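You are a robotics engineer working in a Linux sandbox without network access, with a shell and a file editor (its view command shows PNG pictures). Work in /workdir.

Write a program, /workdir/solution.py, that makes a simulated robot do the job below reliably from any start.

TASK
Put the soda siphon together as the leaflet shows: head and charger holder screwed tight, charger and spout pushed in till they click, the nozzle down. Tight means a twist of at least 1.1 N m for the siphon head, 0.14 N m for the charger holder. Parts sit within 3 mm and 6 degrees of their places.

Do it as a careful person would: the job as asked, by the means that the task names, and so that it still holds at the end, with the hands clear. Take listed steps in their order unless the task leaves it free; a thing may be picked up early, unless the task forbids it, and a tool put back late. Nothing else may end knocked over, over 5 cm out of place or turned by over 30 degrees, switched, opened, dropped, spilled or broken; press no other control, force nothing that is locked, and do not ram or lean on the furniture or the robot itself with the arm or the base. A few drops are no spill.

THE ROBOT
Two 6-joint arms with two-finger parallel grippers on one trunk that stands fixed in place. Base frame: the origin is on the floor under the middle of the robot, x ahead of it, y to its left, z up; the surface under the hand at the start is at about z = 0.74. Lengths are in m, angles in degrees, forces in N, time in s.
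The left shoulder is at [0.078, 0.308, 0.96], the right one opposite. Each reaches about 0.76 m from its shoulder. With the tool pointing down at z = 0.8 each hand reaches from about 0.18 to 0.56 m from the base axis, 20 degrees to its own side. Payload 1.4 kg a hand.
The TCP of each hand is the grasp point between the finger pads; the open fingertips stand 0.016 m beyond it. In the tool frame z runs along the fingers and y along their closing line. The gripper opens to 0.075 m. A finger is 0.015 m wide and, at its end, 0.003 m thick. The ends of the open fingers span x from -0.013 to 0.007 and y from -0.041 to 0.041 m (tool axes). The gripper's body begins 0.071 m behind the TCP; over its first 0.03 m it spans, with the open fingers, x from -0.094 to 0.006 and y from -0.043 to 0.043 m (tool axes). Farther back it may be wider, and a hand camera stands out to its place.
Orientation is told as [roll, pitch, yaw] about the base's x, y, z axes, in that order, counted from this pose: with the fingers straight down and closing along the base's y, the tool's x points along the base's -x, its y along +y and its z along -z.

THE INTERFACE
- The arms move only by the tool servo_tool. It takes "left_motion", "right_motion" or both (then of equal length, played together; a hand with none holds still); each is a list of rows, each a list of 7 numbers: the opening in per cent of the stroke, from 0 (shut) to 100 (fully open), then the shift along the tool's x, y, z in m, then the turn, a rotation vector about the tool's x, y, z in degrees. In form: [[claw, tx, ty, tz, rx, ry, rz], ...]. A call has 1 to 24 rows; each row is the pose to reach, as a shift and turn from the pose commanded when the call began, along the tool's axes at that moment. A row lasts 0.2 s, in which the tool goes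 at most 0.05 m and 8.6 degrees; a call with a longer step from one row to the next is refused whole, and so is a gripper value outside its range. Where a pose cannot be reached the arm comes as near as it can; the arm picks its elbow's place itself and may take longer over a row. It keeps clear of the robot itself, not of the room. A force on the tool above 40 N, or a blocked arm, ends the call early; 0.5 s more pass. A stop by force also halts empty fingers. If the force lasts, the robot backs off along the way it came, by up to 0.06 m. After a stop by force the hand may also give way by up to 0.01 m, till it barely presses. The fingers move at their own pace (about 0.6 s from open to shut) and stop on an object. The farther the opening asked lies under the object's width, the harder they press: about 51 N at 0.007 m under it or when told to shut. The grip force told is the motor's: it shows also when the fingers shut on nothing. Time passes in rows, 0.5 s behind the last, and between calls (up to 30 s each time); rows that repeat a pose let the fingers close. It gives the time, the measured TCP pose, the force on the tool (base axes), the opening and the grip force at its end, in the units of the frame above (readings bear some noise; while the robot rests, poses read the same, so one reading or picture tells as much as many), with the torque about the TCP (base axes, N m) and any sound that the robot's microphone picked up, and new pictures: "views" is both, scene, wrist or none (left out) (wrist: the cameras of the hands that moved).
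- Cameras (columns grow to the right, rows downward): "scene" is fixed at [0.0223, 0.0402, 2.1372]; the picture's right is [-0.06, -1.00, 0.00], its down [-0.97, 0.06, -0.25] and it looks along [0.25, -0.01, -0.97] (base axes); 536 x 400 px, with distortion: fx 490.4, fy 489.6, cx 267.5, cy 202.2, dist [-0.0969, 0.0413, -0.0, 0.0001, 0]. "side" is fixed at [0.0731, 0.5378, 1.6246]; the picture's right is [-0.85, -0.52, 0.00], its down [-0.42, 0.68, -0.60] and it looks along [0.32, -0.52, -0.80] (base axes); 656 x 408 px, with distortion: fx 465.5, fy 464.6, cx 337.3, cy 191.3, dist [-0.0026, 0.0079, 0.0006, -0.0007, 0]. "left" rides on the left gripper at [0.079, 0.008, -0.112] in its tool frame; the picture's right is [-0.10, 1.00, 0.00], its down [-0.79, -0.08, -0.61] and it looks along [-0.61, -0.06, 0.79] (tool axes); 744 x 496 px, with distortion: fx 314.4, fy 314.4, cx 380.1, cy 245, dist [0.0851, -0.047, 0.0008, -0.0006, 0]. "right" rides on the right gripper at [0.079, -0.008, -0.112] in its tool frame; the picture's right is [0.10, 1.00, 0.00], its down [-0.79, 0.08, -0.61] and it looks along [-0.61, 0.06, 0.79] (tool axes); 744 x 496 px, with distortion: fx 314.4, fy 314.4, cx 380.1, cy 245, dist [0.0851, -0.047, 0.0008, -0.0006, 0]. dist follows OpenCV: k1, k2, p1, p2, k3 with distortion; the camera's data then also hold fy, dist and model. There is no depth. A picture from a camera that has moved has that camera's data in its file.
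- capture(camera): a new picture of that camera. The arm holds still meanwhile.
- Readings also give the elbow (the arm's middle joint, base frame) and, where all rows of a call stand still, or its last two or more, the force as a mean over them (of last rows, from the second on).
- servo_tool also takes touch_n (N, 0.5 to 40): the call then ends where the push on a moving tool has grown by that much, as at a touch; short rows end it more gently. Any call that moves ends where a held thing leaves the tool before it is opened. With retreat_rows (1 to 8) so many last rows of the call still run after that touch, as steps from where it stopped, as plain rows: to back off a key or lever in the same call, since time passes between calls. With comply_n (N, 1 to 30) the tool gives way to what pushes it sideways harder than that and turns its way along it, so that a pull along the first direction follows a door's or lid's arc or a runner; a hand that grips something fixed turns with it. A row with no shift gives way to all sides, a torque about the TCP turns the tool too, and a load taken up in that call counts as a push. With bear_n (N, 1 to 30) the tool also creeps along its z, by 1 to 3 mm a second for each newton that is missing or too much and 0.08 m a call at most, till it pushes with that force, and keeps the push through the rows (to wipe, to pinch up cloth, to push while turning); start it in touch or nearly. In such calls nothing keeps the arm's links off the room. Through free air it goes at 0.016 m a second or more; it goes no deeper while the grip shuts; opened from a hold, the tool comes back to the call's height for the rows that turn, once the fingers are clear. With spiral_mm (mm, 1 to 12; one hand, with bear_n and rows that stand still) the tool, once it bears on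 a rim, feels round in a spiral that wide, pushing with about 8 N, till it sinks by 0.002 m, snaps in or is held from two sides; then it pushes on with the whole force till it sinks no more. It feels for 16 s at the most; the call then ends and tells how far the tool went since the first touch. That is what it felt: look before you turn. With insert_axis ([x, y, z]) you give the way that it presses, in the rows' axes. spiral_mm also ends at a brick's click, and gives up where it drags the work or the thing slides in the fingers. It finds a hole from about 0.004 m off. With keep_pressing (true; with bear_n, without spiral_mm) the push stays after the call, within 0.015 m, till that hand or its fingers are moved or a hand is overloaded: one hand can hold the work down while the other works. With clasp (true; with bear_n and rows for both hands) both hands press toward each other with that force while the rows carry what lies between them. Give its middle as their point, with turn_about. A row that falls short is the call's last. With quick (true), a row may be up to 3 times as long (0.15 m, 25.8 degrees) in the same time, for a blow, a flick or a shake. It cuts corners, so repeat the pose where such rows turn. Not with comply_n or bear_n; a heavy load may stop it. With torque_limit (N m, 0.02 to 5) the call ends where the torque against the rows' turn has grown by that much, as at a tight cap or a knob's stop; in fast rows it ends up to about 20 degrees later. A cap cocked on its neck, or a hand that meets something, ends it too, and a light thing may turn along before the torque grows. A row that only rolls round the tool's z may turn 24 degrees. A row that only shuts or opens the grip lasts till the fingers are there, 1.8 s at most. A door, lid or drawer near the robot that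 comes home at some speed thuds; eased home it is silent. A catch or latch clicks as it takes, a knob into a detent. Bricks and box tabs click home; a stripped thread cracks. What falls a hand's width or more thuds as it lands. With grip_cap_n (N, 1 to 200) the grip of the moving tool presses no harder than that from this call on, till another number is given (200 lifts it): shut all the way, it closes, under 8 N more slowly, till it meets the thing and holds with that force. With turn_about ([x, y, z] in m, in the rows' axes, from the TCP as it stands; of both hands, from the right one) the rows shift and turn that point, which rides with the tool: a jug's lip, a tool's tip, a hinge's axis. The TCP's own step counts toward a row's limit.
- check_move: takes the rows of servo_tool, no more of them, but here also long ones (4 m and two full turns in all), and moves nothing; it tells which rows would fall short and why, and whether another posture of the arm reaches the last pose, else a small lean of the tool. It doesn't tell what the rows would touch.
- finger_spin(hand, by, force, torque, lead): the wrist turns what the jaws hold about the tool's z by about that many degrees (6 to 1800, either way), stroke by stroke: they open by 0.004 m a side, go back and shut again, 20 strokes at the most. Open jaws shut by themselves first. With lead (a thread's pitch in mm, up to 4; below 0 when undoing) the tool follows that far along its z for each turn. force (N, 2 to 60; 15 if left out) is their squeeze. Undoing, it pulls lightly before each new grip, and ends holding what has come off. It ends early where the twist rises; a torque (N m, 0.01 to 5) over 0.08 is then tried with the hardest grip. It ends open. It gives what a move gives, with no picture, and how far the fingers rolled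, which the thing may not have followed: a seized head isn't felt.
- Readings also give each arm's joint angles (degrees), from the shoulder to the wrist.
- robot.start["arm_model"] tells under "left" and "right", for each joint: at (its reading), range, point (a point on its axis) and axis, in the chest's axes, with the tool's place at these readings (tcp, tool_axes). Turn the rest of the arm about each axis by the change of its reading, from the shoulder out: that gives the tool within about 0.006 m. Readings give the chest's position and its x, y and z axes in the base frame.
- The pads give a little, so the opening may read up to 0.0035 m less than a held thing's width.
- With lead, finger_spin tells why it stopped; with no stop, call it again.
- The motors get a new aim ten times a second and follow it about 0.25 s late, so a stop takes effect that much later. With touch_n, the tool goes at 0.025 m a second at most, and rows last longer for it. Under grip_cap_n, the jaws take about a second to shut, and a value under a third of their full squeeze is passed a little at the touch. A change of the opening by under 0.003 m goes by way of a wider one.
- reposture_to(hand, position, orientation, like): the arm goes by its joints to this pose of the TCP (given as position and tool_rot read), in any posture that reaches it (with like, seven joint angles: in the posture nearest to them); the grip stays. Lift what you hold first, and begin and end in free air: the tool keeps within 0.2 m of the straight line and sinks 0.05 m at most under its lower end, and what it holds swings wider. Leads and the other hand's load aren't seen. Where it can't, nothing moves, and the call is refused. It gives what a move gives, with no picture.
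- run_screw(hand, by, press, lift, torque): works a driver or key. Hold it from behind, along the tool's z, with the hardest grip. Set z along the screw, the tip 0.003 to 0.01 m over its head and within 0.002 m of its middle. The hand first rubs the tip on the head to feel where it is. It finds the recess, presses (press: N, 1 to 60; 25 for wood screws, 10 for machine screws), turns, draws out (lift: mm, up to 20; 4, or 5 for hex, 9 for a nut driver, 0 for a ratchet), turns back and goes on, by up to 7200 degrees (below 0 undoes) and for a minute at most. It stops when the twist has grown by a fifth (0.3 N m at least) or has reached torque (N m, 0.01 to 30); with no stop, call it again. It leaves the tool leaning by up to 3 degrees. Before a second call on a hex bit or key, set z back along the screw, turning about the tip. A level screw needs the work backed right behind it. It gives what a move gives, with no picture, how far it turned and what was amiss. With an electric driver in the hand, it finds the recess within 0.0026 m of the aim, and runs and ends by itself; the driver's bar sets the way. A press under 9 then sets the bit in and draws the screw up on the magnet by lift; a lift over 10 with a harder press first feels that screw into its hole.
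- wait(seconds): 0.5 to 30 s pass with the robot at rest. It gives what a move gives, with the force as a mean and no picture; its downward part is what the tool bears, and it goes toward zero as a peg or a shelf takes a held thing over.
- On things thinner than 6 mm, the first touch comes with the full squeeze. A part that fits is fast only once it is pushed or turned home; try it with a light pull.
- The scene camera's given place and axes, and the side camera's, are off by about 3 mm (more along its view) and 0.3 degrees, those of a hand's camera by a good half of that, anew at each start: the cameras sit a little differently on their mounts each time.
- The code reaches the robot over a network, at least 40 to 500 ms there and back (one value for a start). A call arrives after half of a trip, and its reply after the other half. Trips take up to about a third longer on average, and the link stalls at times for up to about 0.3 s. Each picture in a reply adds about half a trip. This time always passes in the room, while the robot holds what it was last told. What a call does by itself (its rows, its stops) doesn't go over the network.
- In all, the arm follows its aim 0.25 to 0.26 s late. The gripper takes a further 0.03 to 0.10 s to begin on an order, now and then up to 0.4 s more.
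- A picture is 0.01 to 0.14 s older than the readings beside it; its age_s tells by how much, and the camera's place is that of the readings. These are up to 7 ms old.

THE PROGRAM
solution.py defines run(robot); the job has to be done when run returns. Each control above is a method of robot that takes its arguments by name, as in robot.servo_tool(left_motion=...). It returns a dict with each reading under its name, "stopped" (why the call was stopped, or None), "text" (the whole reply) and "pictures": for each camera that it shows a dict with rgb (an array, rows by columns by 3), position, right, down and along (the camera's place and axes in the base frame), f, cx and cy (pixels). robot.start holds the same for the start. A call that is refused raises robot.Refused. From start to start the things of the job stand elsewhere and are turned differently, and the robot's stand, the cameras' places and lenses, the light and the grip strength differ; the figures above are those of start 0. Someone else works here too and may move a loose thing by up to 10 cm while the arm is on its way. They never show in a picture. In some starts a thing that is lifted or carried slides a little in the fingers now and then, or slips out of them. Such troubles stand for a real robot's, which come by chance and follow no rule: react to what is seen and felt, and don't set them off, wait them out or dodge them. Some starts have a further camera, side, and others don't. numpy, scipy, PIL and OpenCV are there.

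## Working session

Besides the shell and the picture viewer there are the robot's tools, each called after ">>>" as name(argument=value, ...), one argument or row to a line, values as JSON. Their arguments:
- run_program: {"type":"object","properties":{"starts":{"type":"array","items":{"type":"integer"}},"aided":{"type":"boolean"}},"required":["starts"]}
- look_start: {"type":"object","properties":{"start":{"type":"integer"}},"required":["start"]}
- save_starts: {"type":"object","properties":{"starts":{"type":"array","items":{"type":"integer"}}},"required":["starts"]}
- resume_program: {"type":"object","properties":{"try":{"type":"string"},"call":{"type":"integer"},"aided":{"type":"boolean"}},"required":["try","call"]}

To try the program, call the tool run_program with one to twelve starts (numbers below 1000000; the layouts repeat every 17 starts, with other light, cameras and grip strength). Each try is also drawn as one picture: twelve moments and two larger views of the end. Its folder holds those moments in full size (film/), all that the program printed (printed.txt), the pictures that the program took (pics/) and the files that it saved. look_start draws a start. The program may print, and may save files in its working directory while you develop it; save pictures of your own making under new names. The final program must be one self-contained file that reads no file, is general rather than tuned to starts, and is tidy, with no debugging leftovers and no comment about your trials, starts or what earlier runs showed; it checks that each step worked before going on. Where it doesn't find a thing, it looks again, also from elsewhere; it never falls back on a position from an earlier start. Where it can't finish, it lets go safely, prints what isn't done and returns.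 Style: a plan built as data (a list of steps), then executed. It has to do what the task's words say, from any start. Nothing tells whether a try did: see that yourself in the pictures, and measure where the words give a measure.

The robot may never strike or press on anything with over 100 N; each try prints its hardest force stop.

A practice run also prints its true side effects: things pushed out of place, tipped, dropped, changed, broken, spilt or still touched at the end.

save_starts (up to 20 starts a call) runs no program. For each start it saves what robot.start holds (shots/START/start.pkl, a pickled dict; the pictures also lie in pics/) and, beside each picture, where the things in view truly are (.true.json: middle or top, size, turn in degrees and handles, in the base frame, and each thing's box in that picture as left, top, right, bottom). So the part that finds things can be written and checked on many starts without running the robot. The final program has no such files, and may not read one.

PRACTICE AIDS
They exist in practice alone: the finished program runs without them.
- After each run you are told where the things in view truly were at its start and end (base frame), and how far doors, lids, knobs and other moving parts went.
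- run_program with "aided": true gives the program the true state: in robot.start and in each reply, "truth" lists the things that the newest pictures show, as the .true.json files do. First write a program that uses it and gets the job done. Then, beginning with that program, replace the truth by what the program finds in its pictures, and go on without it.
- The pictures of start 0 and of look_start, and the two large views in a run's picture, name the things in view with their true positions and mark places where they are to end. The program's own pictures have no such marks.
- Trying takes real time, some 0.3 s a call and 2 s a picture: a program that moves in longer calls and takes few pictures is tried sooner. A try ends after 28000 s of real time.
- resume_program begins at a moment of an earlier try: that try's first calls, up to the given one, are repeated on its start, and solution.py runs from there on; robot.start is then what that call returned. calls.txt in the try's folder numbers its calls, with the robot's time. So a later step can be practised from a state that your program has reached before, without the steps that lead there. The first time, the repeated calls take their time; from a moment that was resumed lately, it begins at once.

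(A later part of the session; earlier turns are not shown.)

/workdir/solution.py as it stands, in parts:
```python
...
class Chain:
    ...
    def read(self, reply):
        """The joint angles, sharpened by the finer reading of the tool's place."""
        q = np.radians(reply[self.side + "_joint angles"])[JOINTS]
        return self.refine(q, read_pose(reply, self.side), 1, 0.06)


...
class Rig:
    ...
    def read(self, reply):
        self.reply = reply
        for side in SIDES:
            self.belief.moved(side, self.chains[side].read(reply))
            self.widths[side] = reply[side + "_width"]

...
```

>>> run_program(
  starts=[124,125,126,127,128,129,130,131,132,133,134,135],
)

```text
start 124: the program ran to its end; ended at 1300 s after 655 calls; force stops 0; side effects: none; picture: runs/047_start124/film.png
truly, at the start (base frame, m): siphon foot middle [0.409, 0.031, 0.751], turned -72.0 degrees; siphon bottle middle [0.534, 0.123, 0.822], turned 100.0 degrees; neck sleeve middle [0.36, -0.153, 0.768], turned -111.0 degrees; riser tube middle [0.274, -0.19, 0.75], turned -162.0 degrees; head gasket middle [0.29, 0.146, 0.743], turned -115.0 degrees; siphon head middle [0.277, -0.017, 0.774], turned 13.0 degrees; siphon spout middle [0.342, -0.32, 0.778], turned -90.0 degrees; soda charger middle [0.306, -0.136, 0.772], turned 157.0 degrees; charger holder middle [0.258, -0.379, 0.777], turned 77.0 degrees; gold strainer lid middle [0.365, 0.43, 0.764], turned -90.0 degrees; ice block middle [0.26, 0.47, 0.757], turned -96.0 degrees; drying block middle [0.34, -0.27, 0.76], turned -90.0 degrees; gold shaker tin middle [0.365, 0.535, 0.795], turned -90.0 degrees; ice dish middle [0.26, 0.5, 0.744], turned -90.0 degrees; ice block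 middle [0.26, 0.53, 0.757], turned -82.0 degrees; gold shaker cap middle [0.46, 0.43, 0.751], turned -90.0 degrees
truly, at the end (base frame, m): siphon foot middle [0.384, -0.05, 0.751], turned -73.0 degrees; siphon bottle middle [0.385, -0.05, 0.827], turned 46.0 degrees; neck sleeve middle [0.385, -0.05, 0.888], turned 160.0 degrees; riser tube middle [0.385, -0.05, 0.851], turned 17.0 degrees; head gasket middle [0.385, -0.05, 0.924], turned -80.0 degrees; siphon head middle [0.408, -0.047, 0.932], turned -26.0 degrees; siphon spout middle [0.363, -0.095, 0.933], turned -26.0 degrees; soda charger middle [0.432, -0.073, 0.977], turned -41.0 degrees; charger holder middle [0.431, -0.073, 0.977], turned -142.0 degrees; drying block middle [0.344, -0.272, 0.76], turned -90.0 degrees; ice block middle [0.26, 0.47, 0.757], turned -96.0 degrees; gold strainer lid middle [0.365, 0.43, 0.764], turned -90.0 degrees; ice dish middle [0.26, 0.5, 0.744], turned -90.0 degrees; gold shaker tin middle [0.365, 0.535, 0.795], turned -90.0 degrees; ice block middle [0.26, 0.53, 0.757], turned -82.0 degrees; gold shaker cap middle [0.46, 0.43, 0.751], turned -90.0 degrees
truly, parts that move: blue pizza box inner wall turns from 90 (shut) to 0 (open) degrees: 0 at the start, 0 to 0 on the way, 0 at the end; blue pizza box wall top turns from 90 (shut) to 0 (open) degrees: -0 at the start, -0 to -0 on the way, -0 at the end
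Trouble: the gasket is not where it was.
Trouble: the spout misses its place.
The siphon is put together.

start 125: the program ran to its end; ended at 1144 s after 606 calls; force stops 0; side effects: none; picture: runs/047_start125/film.png
truly, at the start (base frame, m): siphon foot middle [0.455, 0.031, 0.751], turned 145.0 degrees; siphon bottle middle [0.417, 0.171, 0.822], turned 57.0 degrees; neck sleeve middle [0.276, 0.137, 0.768], turned -176.0 degrees; riser tube middle [0.282, -0.057, 0.75], turned 32.0 degrees; head gasket middle [0.476, 0.332, 0.743], turned -158.0 degrees; siphon head middle [0.345, -0.35, 0.774], turned -166.0 degrees; siphon spout middle [0.432, -0.193, 0.778], turned -80.0 degrees; soda charger middle [0.494, -0.269, 0.772], turned 72.0 degrees; charger holder middle [0.504, -0.117, 0.777], turned 13.0 degrees; drying block middle [0.421, -0.145, 0.76], turned -80.0 degrees; leaflet middle [0.64, 0.007, 0.873], turned -89.0 degrees; gold strainer lid middle [0.365, 0.48, 0.764], turned -90.0 degrees
truly, at the end (base frame, m): siphon foot middle [0.331, -0.016, 0.751], turned -165.0 degrees; siphon bottle middle [0.33, -0.016, 0.827], turned 18.0 degrees; neck sleeve middle [0.331, -0.016, 0.888], turned 22.0 degrees; riser tube middle [0.33, -0.017, 0.851], turned 153.0 degrees; head gasket middle [0.33, -0.016, 0.924], turned 35.0 degrees; siphon head middle [0.354, -0.014, 0.932], turned -28.0 degrees; siphon spout middle [0.307, -0.06, 0.933], turned -28.0 degrees; soda charger middle [0.376, -0.041, 0.977], turned 18.0 degrees; charger holder middle [0.376, -0.041, 0.977], turned 20.0 degrees; gold strainer lid middle [0.365, 0.48, 0.764], turned -90.0 degrees; garnish tin middle [0.245, -0.54, 0.752], turned -90.0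 degrees; ice block middle [0.26, 0.58, 0.757], turned -82.0 degrees; gold shaker tin middle [0.365, 0.585, 0.795], turned -90.0 degrees; gold shaker cap middle [0.46, 0.48, 0.751], turned -90.0 degrees; drying block middle [0.421, -0.144, 0.76], turned -79.0 degrees; syrup flask middle [0.316, -0.625, 0.751], turned -93.0 degrees
The siphon is put together.

start 126: the program ran to its end; ended at 1232 s after 553 calls; force stops 0; side effects: none; picture: runs/047_start126/film.png
truly, at the start (base frame, m): siphon foot middle [0.49, 0.238, 0.751], turned 0.0 degrees; siphon bottle middle [0.423, 0.108, 0.822], turned 120.0 degrees; neck sleeve middle [0.236, 0.137, 0.768], turned -34.0 degrees; riser tube middle [0.283, -0.057, 0.75], turned -145.0 degrees; head gasket middle [0.25, 0.032, 0.743], turned -14.0 degrees; siphon head middle [0.39, -0.007, 0.774], turned 91.0 degrees; siphon spout middle [0.342, -0.27, 0.778], turned -90.0 degrees; soda charger middle [0.416, -0.138, 0.772], turned -41.0 degrees; charger holder middle [0.254, -0.191, 0.777], turned -71.0 degrees; drying block middle [0.34, -0.22, 0.76], turned -90.0 degrees; leaflet middle [0.644, -0.02, 0.873], turned -90.0 degrees; gold strainer lid middle [0.365, 0.48, 0.764], turned -90.0 degrees; ice block middle [0.26, 0.52, 0.757], turned -96.0 degrees; gold shaker cap middle [0.46, 0.48, 0.751], turned -90.0 degrees
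truly, at the end (base frame, m): siphon foot middle [0.267, -0.076, 0.751], turned -41.0 degrees; siphon bottle middle [0.267, -0.076, 0.827], turned -137.0 degrees; neck sleeve middle [0.266, -0.076, 0.888], turned -133.0 degrees; riser tube middle [0.266, -0.076, 0.851], turned -97.0 degrees; siphon head middle [0.29, -0.077, 0.932], turned -36.0 degrees; siphon spout middle [0.238, -0.116, 0.933], turned -36.0 degrees; soda charger middle [0.309, -0.106, 0.977], turned -13.0 degrees; charger holder middle [0.309, -0.107, 0.977], turned -176.0 degrees; drying block middle [0.34, -0.22, 0.76], turned -90.0 degrees; gold strainer lid middle [0.365, 0.48, 0.764], turned -90.0 degrees; ice block middle [0.26, 0.52, 0.757], turned -96.0 degrees; garnish tin middle [0.245, -0.54, 0.752], turned -90.0 degrees; ice dish middle [0.26, 0.55, 0.744], turned -90.0 degrees; gold shaker tin middle [0.365, 0.585, 0.795], turned -90.0 degrees; ice block middle [0.26, 0.58, 0.757], turned -82.0 degrees; gold shaker cap middle [0.46, 0.48, 0.751], turned -90.0 degrees
Trouble: the foot has slipped out of the fingers.
The siphon is put together.

start 127: the program ran to its end; ended at 1290 s after 605 calls; force stops 0; side effects: none; picture: runs/047_start127/film.png
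truly, at the start (base frame, m): siphon foot middle [0.465, -0.149, 0.751], turned -87.0 degrees; siphon bottle middle [0.495, 0.149, 0.822], turned 68.0 degrees; neck sleeve middle [0.409, 0.018, 0.768], turned -153.0 degrees; riser tube middle [0.304, -0.101, 0.75], turned 74.0 degrees; head gasket middle [0.367, 0.087, 0.743], turned 47.0 degrees; siphon head middle [0.44, -0.288, 0.774], turned 72.0 degrees; siphon spout middle [0.325, -0.382, 0.778], turned -65.0 degrees; soda charger middle [0.48, -0.413, 0.772], turned -57.0 degrees; charger holder middle [0.322, -0.212, 0.777], turned 28.0 degrees; drying block middle [0.302, -0.337, 0.76], turned -65.0 degrees; leaflet middle [0.644, -0.12, 0.873], turned -90.0 degrees; gold strainer lid middle [0.365, 0.38, 0.764], turned -90.0 degrees
truly, at the end (base frame, m): siphon foot middle [0.309, -0.038, 0.751], turned 168.0 degrees; siphon bottle middle [0.308, -0.039, 0.827], turned -118.0 degrees; neck sleeve middle [0.308, -0.039, 0.888], turned -29.0 degrees; riser tube middle [0.308, -0.039, 0.851], turned -27.0 degrees; head gasket middle [0.309, -0.039, 0.924], turned 115.0 degrees; siphon head middle [0.332, -0.038, 0.932], turned -32.0 degrees; siphon spout middle [0.282, -0.08, 0.933], turned -32.0 degrees; soda charger middle [0.352, -0.067, 0.977], turned -82.0 degrees; charger holder middle [0.352, -0.067, 0.977], turned -17.0 degrees; drying block middle [0.307, -0.337, 0.76], turned -70.0 degrees; ice block middle [0.26, 0.42, 0.757], turned -96.0 degrees; gold strainer lid middle [0.365, 0.38, 0.764], turned -90.0 degrees; gold shaker tin middle [0.365, 0.485, 0.795], turned -90.0 degrees; ice block middle [0.26, 0.48, 0.757], turned -82.0 degrees; ice dish middle [0.26, 0.45, 0.744], turned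 -90.0 degrees; gold shaker cap middle [0.46, 0.38, 0.751], turned -90.0 degrees
The siphon is put together.

start 128: the program ran to its end; ended at 1245 s after 608 calls; force stops 0; side effects: none; picture: runs/047_start128/film.png
truly, at the start (base frame, m): siphon foot middle [0.353, -0.092, 0.751], turned -178.0 degrees; siphon bottle middle [0.427, 0.233, 0.822], turned 85.0 degrees; neck sleeve middle [0.356, 0.059, 0.768], turned 2.0 degrees; riser tube middle [0.474, 0.074, 0.75], turned 96.0 degrees; head gasket middle [0.452, 0.011, 0.743], turned -97.0 degrees; siphon head middle [0.501, -0.13, 0.774], turned -139.0 degrees; siphon spout middle [0.392, -0.32, 0.778], turned -90.0 degrees; soda charger middle [0.494, -0.406, 0.772], turned 161.0 degrees; charger holder middle [0.327, -0.415, 0.777], turned 116.0 degrees; ice block middle [0.31, 0.47, 0.757], turned -96.0 degrees; gold strainer lid middle [0.415, 0.43, 0.764], turned -90.0 degrees; drying block middle [0.39, -0.27, 0.76], turned -90.0 degrees; ice dish middle [0.31, 0.5, 0.744], turned -90.0 degrees; ice block middle [0.31, 0.53, 0.757], turned -82.0 degrees; gold shaker tin middle [0.415, 0.535, 0.795], turned -90.0 degrees; gold shaker cap middle [0.51, 0.43, 0.751], turned -90.0 degrees
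truly, at the end (base frame, m): siphon foot middle [0.329, -0.068, 0.751], turned 136.0 degrees; siphon bottle middle [0.329, -0.069, 0.827], turned 5.0 degrees; neck sleeve middle [0.329, -0.069, 0.888], turned 13.0 degrees; riser tube middle [0.329, -0.068, 0.851], turned -24.0 degrees; head gasket middle [0.329, -0.068, 0.924], turned -120.0 degrees; siphon head middle [0.353, -0.066, 0.932], turned -28.0 degrees; siphon spout middle [0.306, -0.112, 0.933], turned -28.0 degrees; soda charger middle [0.375, -0.093, 0.977], turned 111.0 degrees; charger holder middle [0.375, -0.093, 0.977], turned 108.0 degrees; ice block middle [0.31, 0.47, 0.757], turned -96.0 degrees; drying block middle [0.392, -0.269, 0.76], turned -89.0 degrees; gold strainer lid middle [0.415, 0.43, 0.764], turned -90.0 degrees; ice dish middle [0.31, 0.5, 0.744], turned -90.0 degrees; ice block middle [0.31, 0.53, 0.757], turned -82.0 degrees; gold shaker tin middle [0.415, 0.535, 0.795], turned -90.0 degrees; garnish tin middle [0.295, -0.59, 0.752], turned -90.0 degrees
truly, parts that move: blue pizza box inner wall turns from 90 (shut) to 0 (open) degrees: 0 at the start, 0 to 0 on the way, 0 at the end; blue pizza box left front ear turns from 90 (shut) to 0 (open) degrees: -0 at the start, -0 to -0 on the way, -0 at the end; blue pizza box wall top turns from 90 (shut) to 0 (open) degrees: -0 at the start, -0 to -0 on the way, -0 at the end
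The siphon is put together.

start 129: the program ran to its end; ended at 1102 s after 609 calls; force stops 0; side effects: none; picture: runs/047_start129/film.png
truly, at the start (base frame, m): siphon foot middle [0.361, 0.085, 0.751], turned 22.0 degrees; siphon bottle middle [0.492, 0.141, 0.822], turned 92.0 degrees; neck sleeve middle [0.396, 0.19, 0.768], turned -155.0 degrees; riser tube middle [0.495, 0.039, 0.75], turned -43.0 degrees; head gasket middle [0.44, 0.304, 0.743], turned 43.0 degrees; siphon head middle [0.47, -0.118, 0.774], turned -6.0 degrees; siphon spout middle [0.362, -0.187, 0.778], turned -63.0 degrees; soda charger middle [0.443, -0.287, 0.772], turned -155.0 degrees; charger holder middle [0.531, -0.214, 0.777], turned 125.0 degrees; drying block middle [0.337, -0.143, 0.76], turned -63.0 degrees; gold strainer lid middle [0.365, 0.53, 0.764], turned -90.0 degrees; leaflet middle [0.641, 0.037, 0.873], turned -90.0 degrees; gold shaker cap middle [0.46, 0.53, 0.751], turned -90.0 degrees; ice block middle [0.26, 0.57, 0.757], turned -96.0 degrees; ice dish middle [0.26, 0.6, 0.744], turned -90.0 degrees; gold shaker tin middle [0.365, 0.635, 0.795], turned -90.0 degrees
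truly, at the end (base frame, m): siphon foot middle [0.33, -0.01, 0.751], turned 102.0 degrees; siphon bottle middle [0.329, -0.01, 0.827], turned 153.0 degrees; neck sleeve middle [0.329, -0.01, 0.888], turned 152.0 degrees; riser tube middle [0.329, -0.01, 0.851], turned -89.0 degrees; head gasket middle [0.329, -0.01, 0.924], turned -139.0 degrees; siphon head middle [0.353, -0.008, 0.932], turned -28.0 degrees; siphon spout middle [0.306, -0.053, 0.933], turned -28.0 degrees; soda charger middle [0.375, -0.035, 0.977], turned 155.0 degrees; charger holder middle [0.375, -0.035, 0.977], turned 54.0 degrees; garnish tin middle [0.245, -0.49, 0.752], turned -90.0 degrees; gold strainer lid middle [0.365, 0.53, 0.764], turned -90.0 degrees; drying block middle [0.338, -0.143, 0.76], turned -63.0 degrees; syrup flask middle [0.315, -0.576, 0.751], turned -93.0 degrees; gin flask middle [0.175, -0.574, 0.751], turned -86.0 degrees; gold shaker cap middle [0.46, 0.53, 0.751], turned -90.0 degrees; gold shaker tin middle [0.365, 0.635, 0.795], turned -90.0 degrees
truly, parts that move: blue pizza box inner wall turns from 90 (shut) to 0 (open) degrees: 0 at the start, 0 to 0 on the way, 0 at the end; blue pizza box wall top turns from 90 (shut) to 0 (open) degrees: -0 at the start, -0 to -0 on the way, -0 at the end; blue pizza box left front ear turns from 90 (shut) to 0 (open) degrees: -0 at the start, -0 to -0 on the way, -0 at the end
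The siphon is put together.

start 130: the program ran to its end; ended at 1187 s after 554 calls; force stops 0; side effects: none; picture: runs/047_start130/film.png
truly, at the start (base frame, m): siphon foot middle [0.22, -0.098, 0.751], turned 108.0 degrees; siphon bottle middle [0.213, 0.127, 0.822], turned 163.0 degrees; neck sleeve middle [0.325, -0.073, 0.768], turned 138.0 degrees; riser tube middle [0.433, -0.106, 0.75], turned -30.0 degrees; head gasket middle [0.342, 0.176, 0.743], turned -55.0 degrees; siphon head middle [0.419, -0.339, 0.774], turned 25.0 degrees; siphon spout middle [0.224, -0.311, 0.778], turned -110.0 degrees; soda charger middle [0.327, -0.368, 0.772], turned 6.0 degrees; charger holder middle [0.263, -0.464, 0.777], turned -57.0 degrees; drying block middle [0.24, -0.264, 0.76], turned -110.0 degrees; garnish tin middle [0.195, -0.64, 0.752], turned -90.0 degrees; leaflet middle [0.594, -0.12, 0.873], turned -90.0 degrees; syrup flask middle [0.266, -0.725, 0.751], turned -93.0 degrees
truly, at the end (base frame, m): siphon foot middle [0.238, -0.102, 0.751], turned 138.0 degrees; siphon bottle middle [0.238, -0.103, 0.827], turned 128.0 degrees; neck sleeve middle [0.237, -0.103, 0.888], turned 25.0 degrees; riser tube middle [0.237, -0.102, 0.851], turned -114.0 degrees; head gasket middle [0.237, -0.102, 0.924], turned -66.0 degrees; siphon head middle [0.261, -0.108, 0.932], turned -45.0 degrees; siphon spout middle [0.203, -0.137, 0.933], turned -45.0 degrees; soda charger middle [0.275, -0.14, 0.977], turned -68.0 degrees; charger holder middle [0.274, -0.14, 0.977], turned -84.0 degrees; gold strainer lid middle [0.315, 0.38, 0.764], turned -90.0 degrees; drying block middle [0.242, -0.265, 0.76], turned -108.0 degrees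; ice block middle [0.21, 0.42, 0.757], turned -96.0 degrees; gold shaker tin middle [0.315, 0.485, 0.795], turned -90.0 degrees; ice block middle [0.21, 0.48, 0.757], turned -82.0 degrees; ice dish middle [0.21, 0.45, 0.744], turned -90.0 degrees; gold shaker cap middle [0.41, 0.38, 0.751], turned -90.0 degrees
truly, parts that move: blue pizza box inner wall turns from 90 (shut) to 0 (open) degrees: 0 at the start, 0 to 0 on the way, 0 at the end; blue pizza box front wall turns from 90 (shut) to 0 (open) degrees: -0 at the start, -0 to -0 on the way, -0 at the end; blue pizza box left front ear turns from 90 (shut) to 0 (open) degrees: -0 at the start, -0 to -0 on the way, -0 at the end
The siphon is put together.

start 131: the program ran to its end; ended at 1343 s after 608 calls; force stops 0; side effects: none; picture: runs/047_start131/film.png
truly, at the start (base frame, m): siphon foot middle [0.367, 0.061, 0.751], turned 56.0 degrees; siphon bottle middle [0.322, 0.281, 0.822], turned 61.0 degrees; neck sleeve middle [0.415, 0.174, 0.768], turned 78.0 degrees; riser tube middle [0.22, -0.171, 0.75], turned 12.0 degrees; head gasket middle [0.206, 0.267, 0.743], turned 169.0 degrees; siphon head middle [0.405, -0.139, 0.774], turned 59.0 degrees; siphon spout middle [0.284, -0.182, 0.778], turned -92.0 degrees; soda charger middle [0.253, 0.006, 0.772], turned -38.0 degrees; charger holder middle [0.301, -0.309, 0.777], turned 121.0 degrees; drying block middle [0.283, -0.132, 0.76], turned -92.0 degrees; leaflet middle [0.594, 0.03, 0.873], turned -90.0 degrees; gold strainer lid middle [0.315, 0.53, 0.764], turned -90.0 degrees
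truly, at the end (base frame, m): siphon foot middle [0.342, -0.011, 0.751], turned -106.0 degrees; siphon bottle middle [0.342, -0.011, 0.827], turned 4.0 degrees; neck sleeve middle [0.342, -0.011, 0.888], turned 135.0 degrees; riser tube middle [0.343, -0.012, 0.851], turned -56.0 degrees; head gasket middle [0.342, -0.012, 0.924], turned 122.0 degrees; siphon head middle [0.366, -0.009, 0.932], turned -28.0 degrees; siphon spout middle [0.319, -0.055, 0.933], turned -28.0 degrees; soda charger middle [0.388, -0.036, 0.977], turned -42.0 degrees; charger holder middle [0.388, -0.036, 0.977], turned 93.0 degrees; garnish tin middle [0.195, -0.49, 0.752], turned -90.0 degrees; gold strainer lid middle [0.315, 0.53, 0.764], turned -90.0 degrees; syrup flask middle [0.265, -0.576, 0.751], turned -93.0 degrees; drying block middle [0.284, -0.132, 0.76], turned -91.0 degrees; ice block middle [0.21, 0.57, 0.757], turned -96.0 degrees; gold shaker cap middle [0.41, 0.53, 0.751], turned -90.0 degrees; gin flask middle [0.125, -0.574, 0.751], turned -86.0 degrees
truly, parts that move: blue pizza box inner wall turns from 90 (shut) to 0 (open) degrees: 0 at the start, 0 to 0 on the way, 0 at the end; blue pizza box wall top turns from 90 (shut) to 0 (open) degrees: -0 at the start, -0 to -0 on the way, -0 at the end
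The siphon is put together.

start 132: the program ran to its end; ended at 1040 s after 565 calls; force stops 0; side effects: none; picture: runs/047_start132/film.png
truly, at the start (base frame, m): siphon foot middle [0.273, -0.053, 0.751], turned -178.0 degrees; siphon bottle middle [0.332, 0.1, 0.822], turned -17.0 degrees; neck sleeve middle [0.254, 0.093, 0.768], turned 16.0 degrees; riser tube middle [0.422, -0.013, 0.75], turned 7.0 degrees; head gasket middle [0.427, -0.11, 0.743], turned 165.0 degrees; siphon head middle [0.417, -0.4, 0.774], turned -160.0 degrees; siphon spout middle [0.327, -0.285, 0.778], turned -63.0 degrees; soda charger middle [0.2, -0.3, 0.772], turned -37.0 degrees; charger holder middle [0.185, -0.235, 0.777], turned -86.0 degrees; gold strainer lid middle [0.315, 0.43, 0.764], turned -90.0 degrees; gold shaker tin middle [0.315, 0.535, 0.795], turned -90.0 degrees; gold shaker cap middle [0.41, 0.43, 0.751], turned -90.0 degrees; ice block middle [0.21, 0.47, 0.757], turned -96.0 degrees; drying block middle [0.302, -0.241, 0.76], turned -63.0 degrees; ice dish middle [0.21, 0.5, 0.744], turned -90.0 degrees; ice block middle [0.21, 0.53, 0.757], turned -82.0 degrees
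truly, at the end (base frame, m): siphon foot middle [0.301, -0.055, 0.751], turned 113.0 degrees; siphon bottle middle [0.301, -0.056, 0.827], turned -134.0 degrees; neck sleeve middle [0.301, -0.056, 0.888], turned -24.0 degrees; riser tube middle [0.301, -0.056, 0.851], turned 172.0 degrees; head gasket middle [0.301, -0.056, 0.924], turned -158.0 degrees; siphon head middle [0.324, -0.059, 0.932], turned -40.0 degrees; siphon spout middle [0.268, -0.093, 0.933], turned -40.0 degrees; soda charger middle [0.34, -0.089, 0.977], turned -145.0 degrees; charger holder middle [0.34, -0.089, 0.977], turned -164.0 degrees; gold strainer lid middle [0.315, 0.43, 0.764], turned -90.0 degrees; drying block middle [0.302, -0.24, 0.76], turned -62.0 degrees; gold shaker tin middle [0.315, 0.535, 0.795], turned -90.0 degrees; gold shaker cap middle [0.41, 0.43, 0.751], turned -90.0 degrees; garnish tin middle [0.195, -0.59, 0.752], turned -90.0 degrees; syrup flask middle [0.265, -0.676, 0.751], turned -93.0 degrees; gin flask middle [0.125, -0.674, 0.751], turned -86.0 degrees
The siphon is put together.

start 133: the program ran to its end; ended at 1249 s after 621 calls; force stops 0; side effects: none; picture: runs/047_start133/film.png
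truly, at the start (base frame, m): siphon foot middle [0.413, 0.052, 0.751], turned -97.0 degrees; siphon bottle middle [0.494, 0.183, 0.822], turned -94.0 degrees; neck sleeve middle [0.309, -0.025, 0.768], turned -124.0 degrees; riser tube middle [0.522, -0.021, 0.75], turned -19.0 degrees; head gasket middle [0.41, 0.251, 0.743], turned -179.0 degrees; siphon head middle [0.471, -0.222, 0.774], turned -165.0 degrees; siphon spout middle [0.343, -0.271, 0.778], turned -100.0 degrees; soda charger middle [0.456, -0.413, 0.772], turned -63.0 degrees; charger holder middle [0.387, -0.339, 0.777], turned 84.0 degrees; drying block middle [0.349, -0.221, 0.76], turned -100.0 degrees; gold strainer lid middle [0.415, 0.43, 0.764], turned -90.0 degrees; ice block middle [0.31, 0.47, 0.757], turned -96.0 degrees; gold shaker cap middle [0.51, 0.43, 0.751], turned -90.0 degrees; leaflet middle [0.695, -0.094, 0.873], turned -90.0 degrees; ice dish middle [0.31, 0.5, 0.744], turned -90.0 degrees
truly, at the end (base frame, m): siphon foot middle [0.316, -0.056, 0.751], turned 63.0 degrees; siphon bottle middle [0.314, -0.057, 0.827], turned -72.0 degrees; neck sleeve middle [0.314, -0.056, 0.888], turned 64.0 degrees; riser tube middle [0.314, -0.056, 0.851], turned 22.0 degrees; head gasket middle [0.314, -0.056, 0.924], turned -70.0 degrees; siphon head middle [0.338, -0.054, 0.932], turned -27.0 degrees; siphon spout middle [0.292, -0.1, 0.933], turned -27.0 degrees; soda charger middle [0.361, -0.081, 0.977], turned -85.0 degrees; charger holder middle [0.361, -0.081, 0.977], turned 66.0 degrees; ice block middle [0.31, 0.47, 0.757], turned -96.0 degrees; drying block middle [0.35, -0.222, 0.76], turned -99.0 degrees; gold strainer lid middle [0.415, 0.43, 0.764], turned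 -90.0 degrees; ice dish middle [0.31, 0.5, 0.744], turned -90.0 degrees; ice block middle [0.31, 0.53, 0.757], turned -82.0 degrees; gold shaker tin middle [0.415, 0.535, 0.795], turned -90.0 degrees; garnish tin middle [0.295, -0.59, 0.752], turned -90.0 degrees
truly, parts that move: blue pizza box inner wall turns from 90 (shut) to 0 (open) degrees: 0 at the start, 0 to 0 on the way, 0 at the end; blue pizza box wall top turns from 90 (shut) to 0 (open) degrees: -0 at the start, -0 to -0 on the way, -0 at the end; blue pizza box left front ear turns from 90 (shut) to 0 (open) degrees: -0 at the start, -0 to -0 on the way, -0 at the end
Trouble: the gasket is not where it was.
The siphon is put together.

start 134: the program ran to its end; ended at 1181 s after 618 calls; force stops 0; side effects: none; picture: runs/047_start134/film.png
truly, at the start (base frame, m): siphon foot middle [0.397, 0.108, 0.751], turned 67.0 degrees; siphon bottle middle [0.283, 0.077, 0.822], turned -76.0 degrees; neck sleeve middle [0.202, 0.062, 0.768], turned -29.0 degrees; riser tube middle [0.358, -0.043, 0.75], turned 71.0 degrees; head gasket middle [0.208, 0.166, 0.743], turned 58.0 degrees; siphon head middle [0.439, -0.217, 0.774], turned 170.0 degrees; siphon spout middle [0.292, -0.22, 0.778], turned -90.0 degrees; soda charger middle [0.253, -0.28, 0.772], turned 77.0 degrees; charger holder middle [0.238, -0.006, 0.777], turned 72.0 degrees; drying block middle [0.29, -0.17, 0.76], turned -90.0 degrees; leaflet middle [0.583, 0.104, 0.873], turned -90.0 degrees; gold strainer lid middle [0.315, 0.53, 0.764], turned -90.0 degrees; gold shaker cap middle [0.41, 0.53, 0.751], turned -90.0 degrees
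truly, at the end (base frame, m): siphon foot middle [0.321, -0.031, 0.751], turned 160.0 degrees; siphon bottle middle [0.32, -0.031, 0.827], turned -34.0 degrees; neck sleeve middle [0.32, -0.031, 0.888], turned -162.0 degrees; riser tube middle [0.32, -0.032, 0.851], turned 132.0 degrees; head gasket middle [0.32, -0.032, 0.924], turned -48.0 degrees; siphon head middle [0.344, -0.031, 0.932], turned -34.0 degrees; siphon spout middle [0.293, -0.072, 0.933], turned -34.0 degrees; soda charger middle [0.363, -0.061, 0.977], turned 41.0 degrees; charger holder middle [0.364, -0.06, 0.977], turned -3.0 degrees; garnish tin middle [0.195, -0.49, 0.752], turned -90.0 degrees; drying block middle [0.291, -0.169, 0.76], turned -89.0 degrees; gold shaker cap middle [0.41, 0.53, 0.751], turned -90.0 degrees; syrup flask middle [0.265, -0.576, 0.751], turned -93.0 degrees; gold shaker tin middle [0.315, 0.635, 0.795], turned -90.0 degrees; ice dish middle [0.21, 0.6, 0.744], turned -90.0 degrees; gin flask middle [0.125, -0.574, 0.751], turned -86.0 degrees
truly, parts that move: blue pizza box inner wall turns from 90 (shut) to 0 (open) degrees: 0 at the start, 0 to 0 on the way, 0 at the end; blue pizza box wall top turns from 90 (shut) to 0 (open) degrees: -0 at the start, -0 to -0 on the way, -0 at the end
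Trouble: the foot is not where it was.
Trouble: the hand does not get to the bottle.
Trouble: the holder cannot be put down as it is held.
The siphon is put together.

start 135: the program ran to its end; ended at 1043 s after 564 calls; force stops 0; side effects: none; picture: runs/047_start135/film.png
truly, at the start (base frame, m): siphon foot middle [0.343, 0.187, 0.751], turned 98.0 degrees; siphon bottle middle [0.389, -0.168, 0.822], turned 79.0 degrees; neck sleeve middle [0.39, -0.078, 0.768], turned 82.0 degrees; riser tube middle [0.494, 0.001, 0.75], turned 6.0 degrees; head gasket middle [0.334, -0.068, 0.743], turned -165.0 degrees; siphon head middle [0.458, -0.316, 0.774], turned -115.0 degrees; siphon spout middle [0.355, -0.356, 0.778], turned -90.0 degrees; soda charger middle [0.298, -0.162, 0.772], turned 167.0 degrees; charger holder middle [0.561, -0.336, 0.777], turned 120.0 degrees; garnish tin middle [0.245, -0.59, 0.752], turned -90.0 degrees; gin flask middle [0.176, -0.674, 0.751], turned -86.0 degrees; syrup flask middle [0.316, -0.675, 0.751], turned -93.0 degrees; drying block middle [0.353, -0.306, 0.76], turned -90.0 degrees; blue pizza box inner wall middle [0.245, -0.784, 0.741], turned to 0.0 degrees (shut 90.0, open 0.0); blue pizza box wall top middle [0.245, -0.812, 0.741], turned to -0.0 degrees (shut 90.0, open 0.0); leaflet middle [0.644, -0.07, 0.873], turned -90.0 degrees
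truly, at the end (base frame, m): siphon foot middle [0.277, -0.066, 0.751], turned -179.0 degrees; siphon bottle middle [0.277, -0.067, 0.827], turned -86.0 degrees; neck sleeve middle [0.276, -0.067, 0.888], turned -54.0 degrees; riser tube middle [0.277, -0.067, 0.851], turned 166.0 degrees; head gasket middle [0.277, -0.067, 0.924], turned -51.0 degrees; siphon head middle [0.301, -0.065, 0.932], turned -30.0 degrees; siphon spout middle [0.253, -0.11, 0.933], turned -30.0 degrees; soda charger middle [0.322, -0.092, 0.977], turned 91.0 degrees; charger holder middle [0.322, -0.093, 0.977], turned 115.0 degrees; drying block middle [0.354, -0.307, 0.76], turned -91.0 degrees; gold strainer lid middle [0.365, 0.43, 0.764], turned -90.0 degrees; gold shaker tin middle [0.365, 0.535, 0.795], turned -90.0 degrees; gold shaker cap middle [0.46, 0.43, 0.751], turned -90.0 degrees; garnish tin middle [0.245, -0.59, 0.752], turned -90.0 degrees; syrup flask middle [0.316, -0.675, 0.751], turned -93.0 degrees; gin flask middle [0.176, -0.674, 0.751], turned -86.0 degrees
truly, parts that move: blue pizza box inner wall turns from 90 (shut) to 0 (open) degrees: 0 at the start, 0 to 0 on the way, 0 at the end; blue pizza box wall top turns from 90 (shut) to 0 (open) degrees: -0 at the start, -0 to -0 on the way, -0 at the end
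The siphon is put together.
```

```bash
cd /workdir && cmp solution.py bak/solution_final2.py && echo "identical to tested build" && python3 -c "import ast,sys; t=ast.parse(open('solution.py').read()); print('parses; run defined:', any(isinstance(n,ast.FunctionDef) and n.name=='run' for n in t.body))" && wc -l solution.py && echo "--- file access / truth / leftovers:" && (grep -nE "open\(|pickle|np\.load|imread|imwrite|truth|\.save\(" solution.py || echo none)
```

```text
identical to tested build
parses; run defined: True
2723 solution.py
--- file access / truth / leftovers:
none
```

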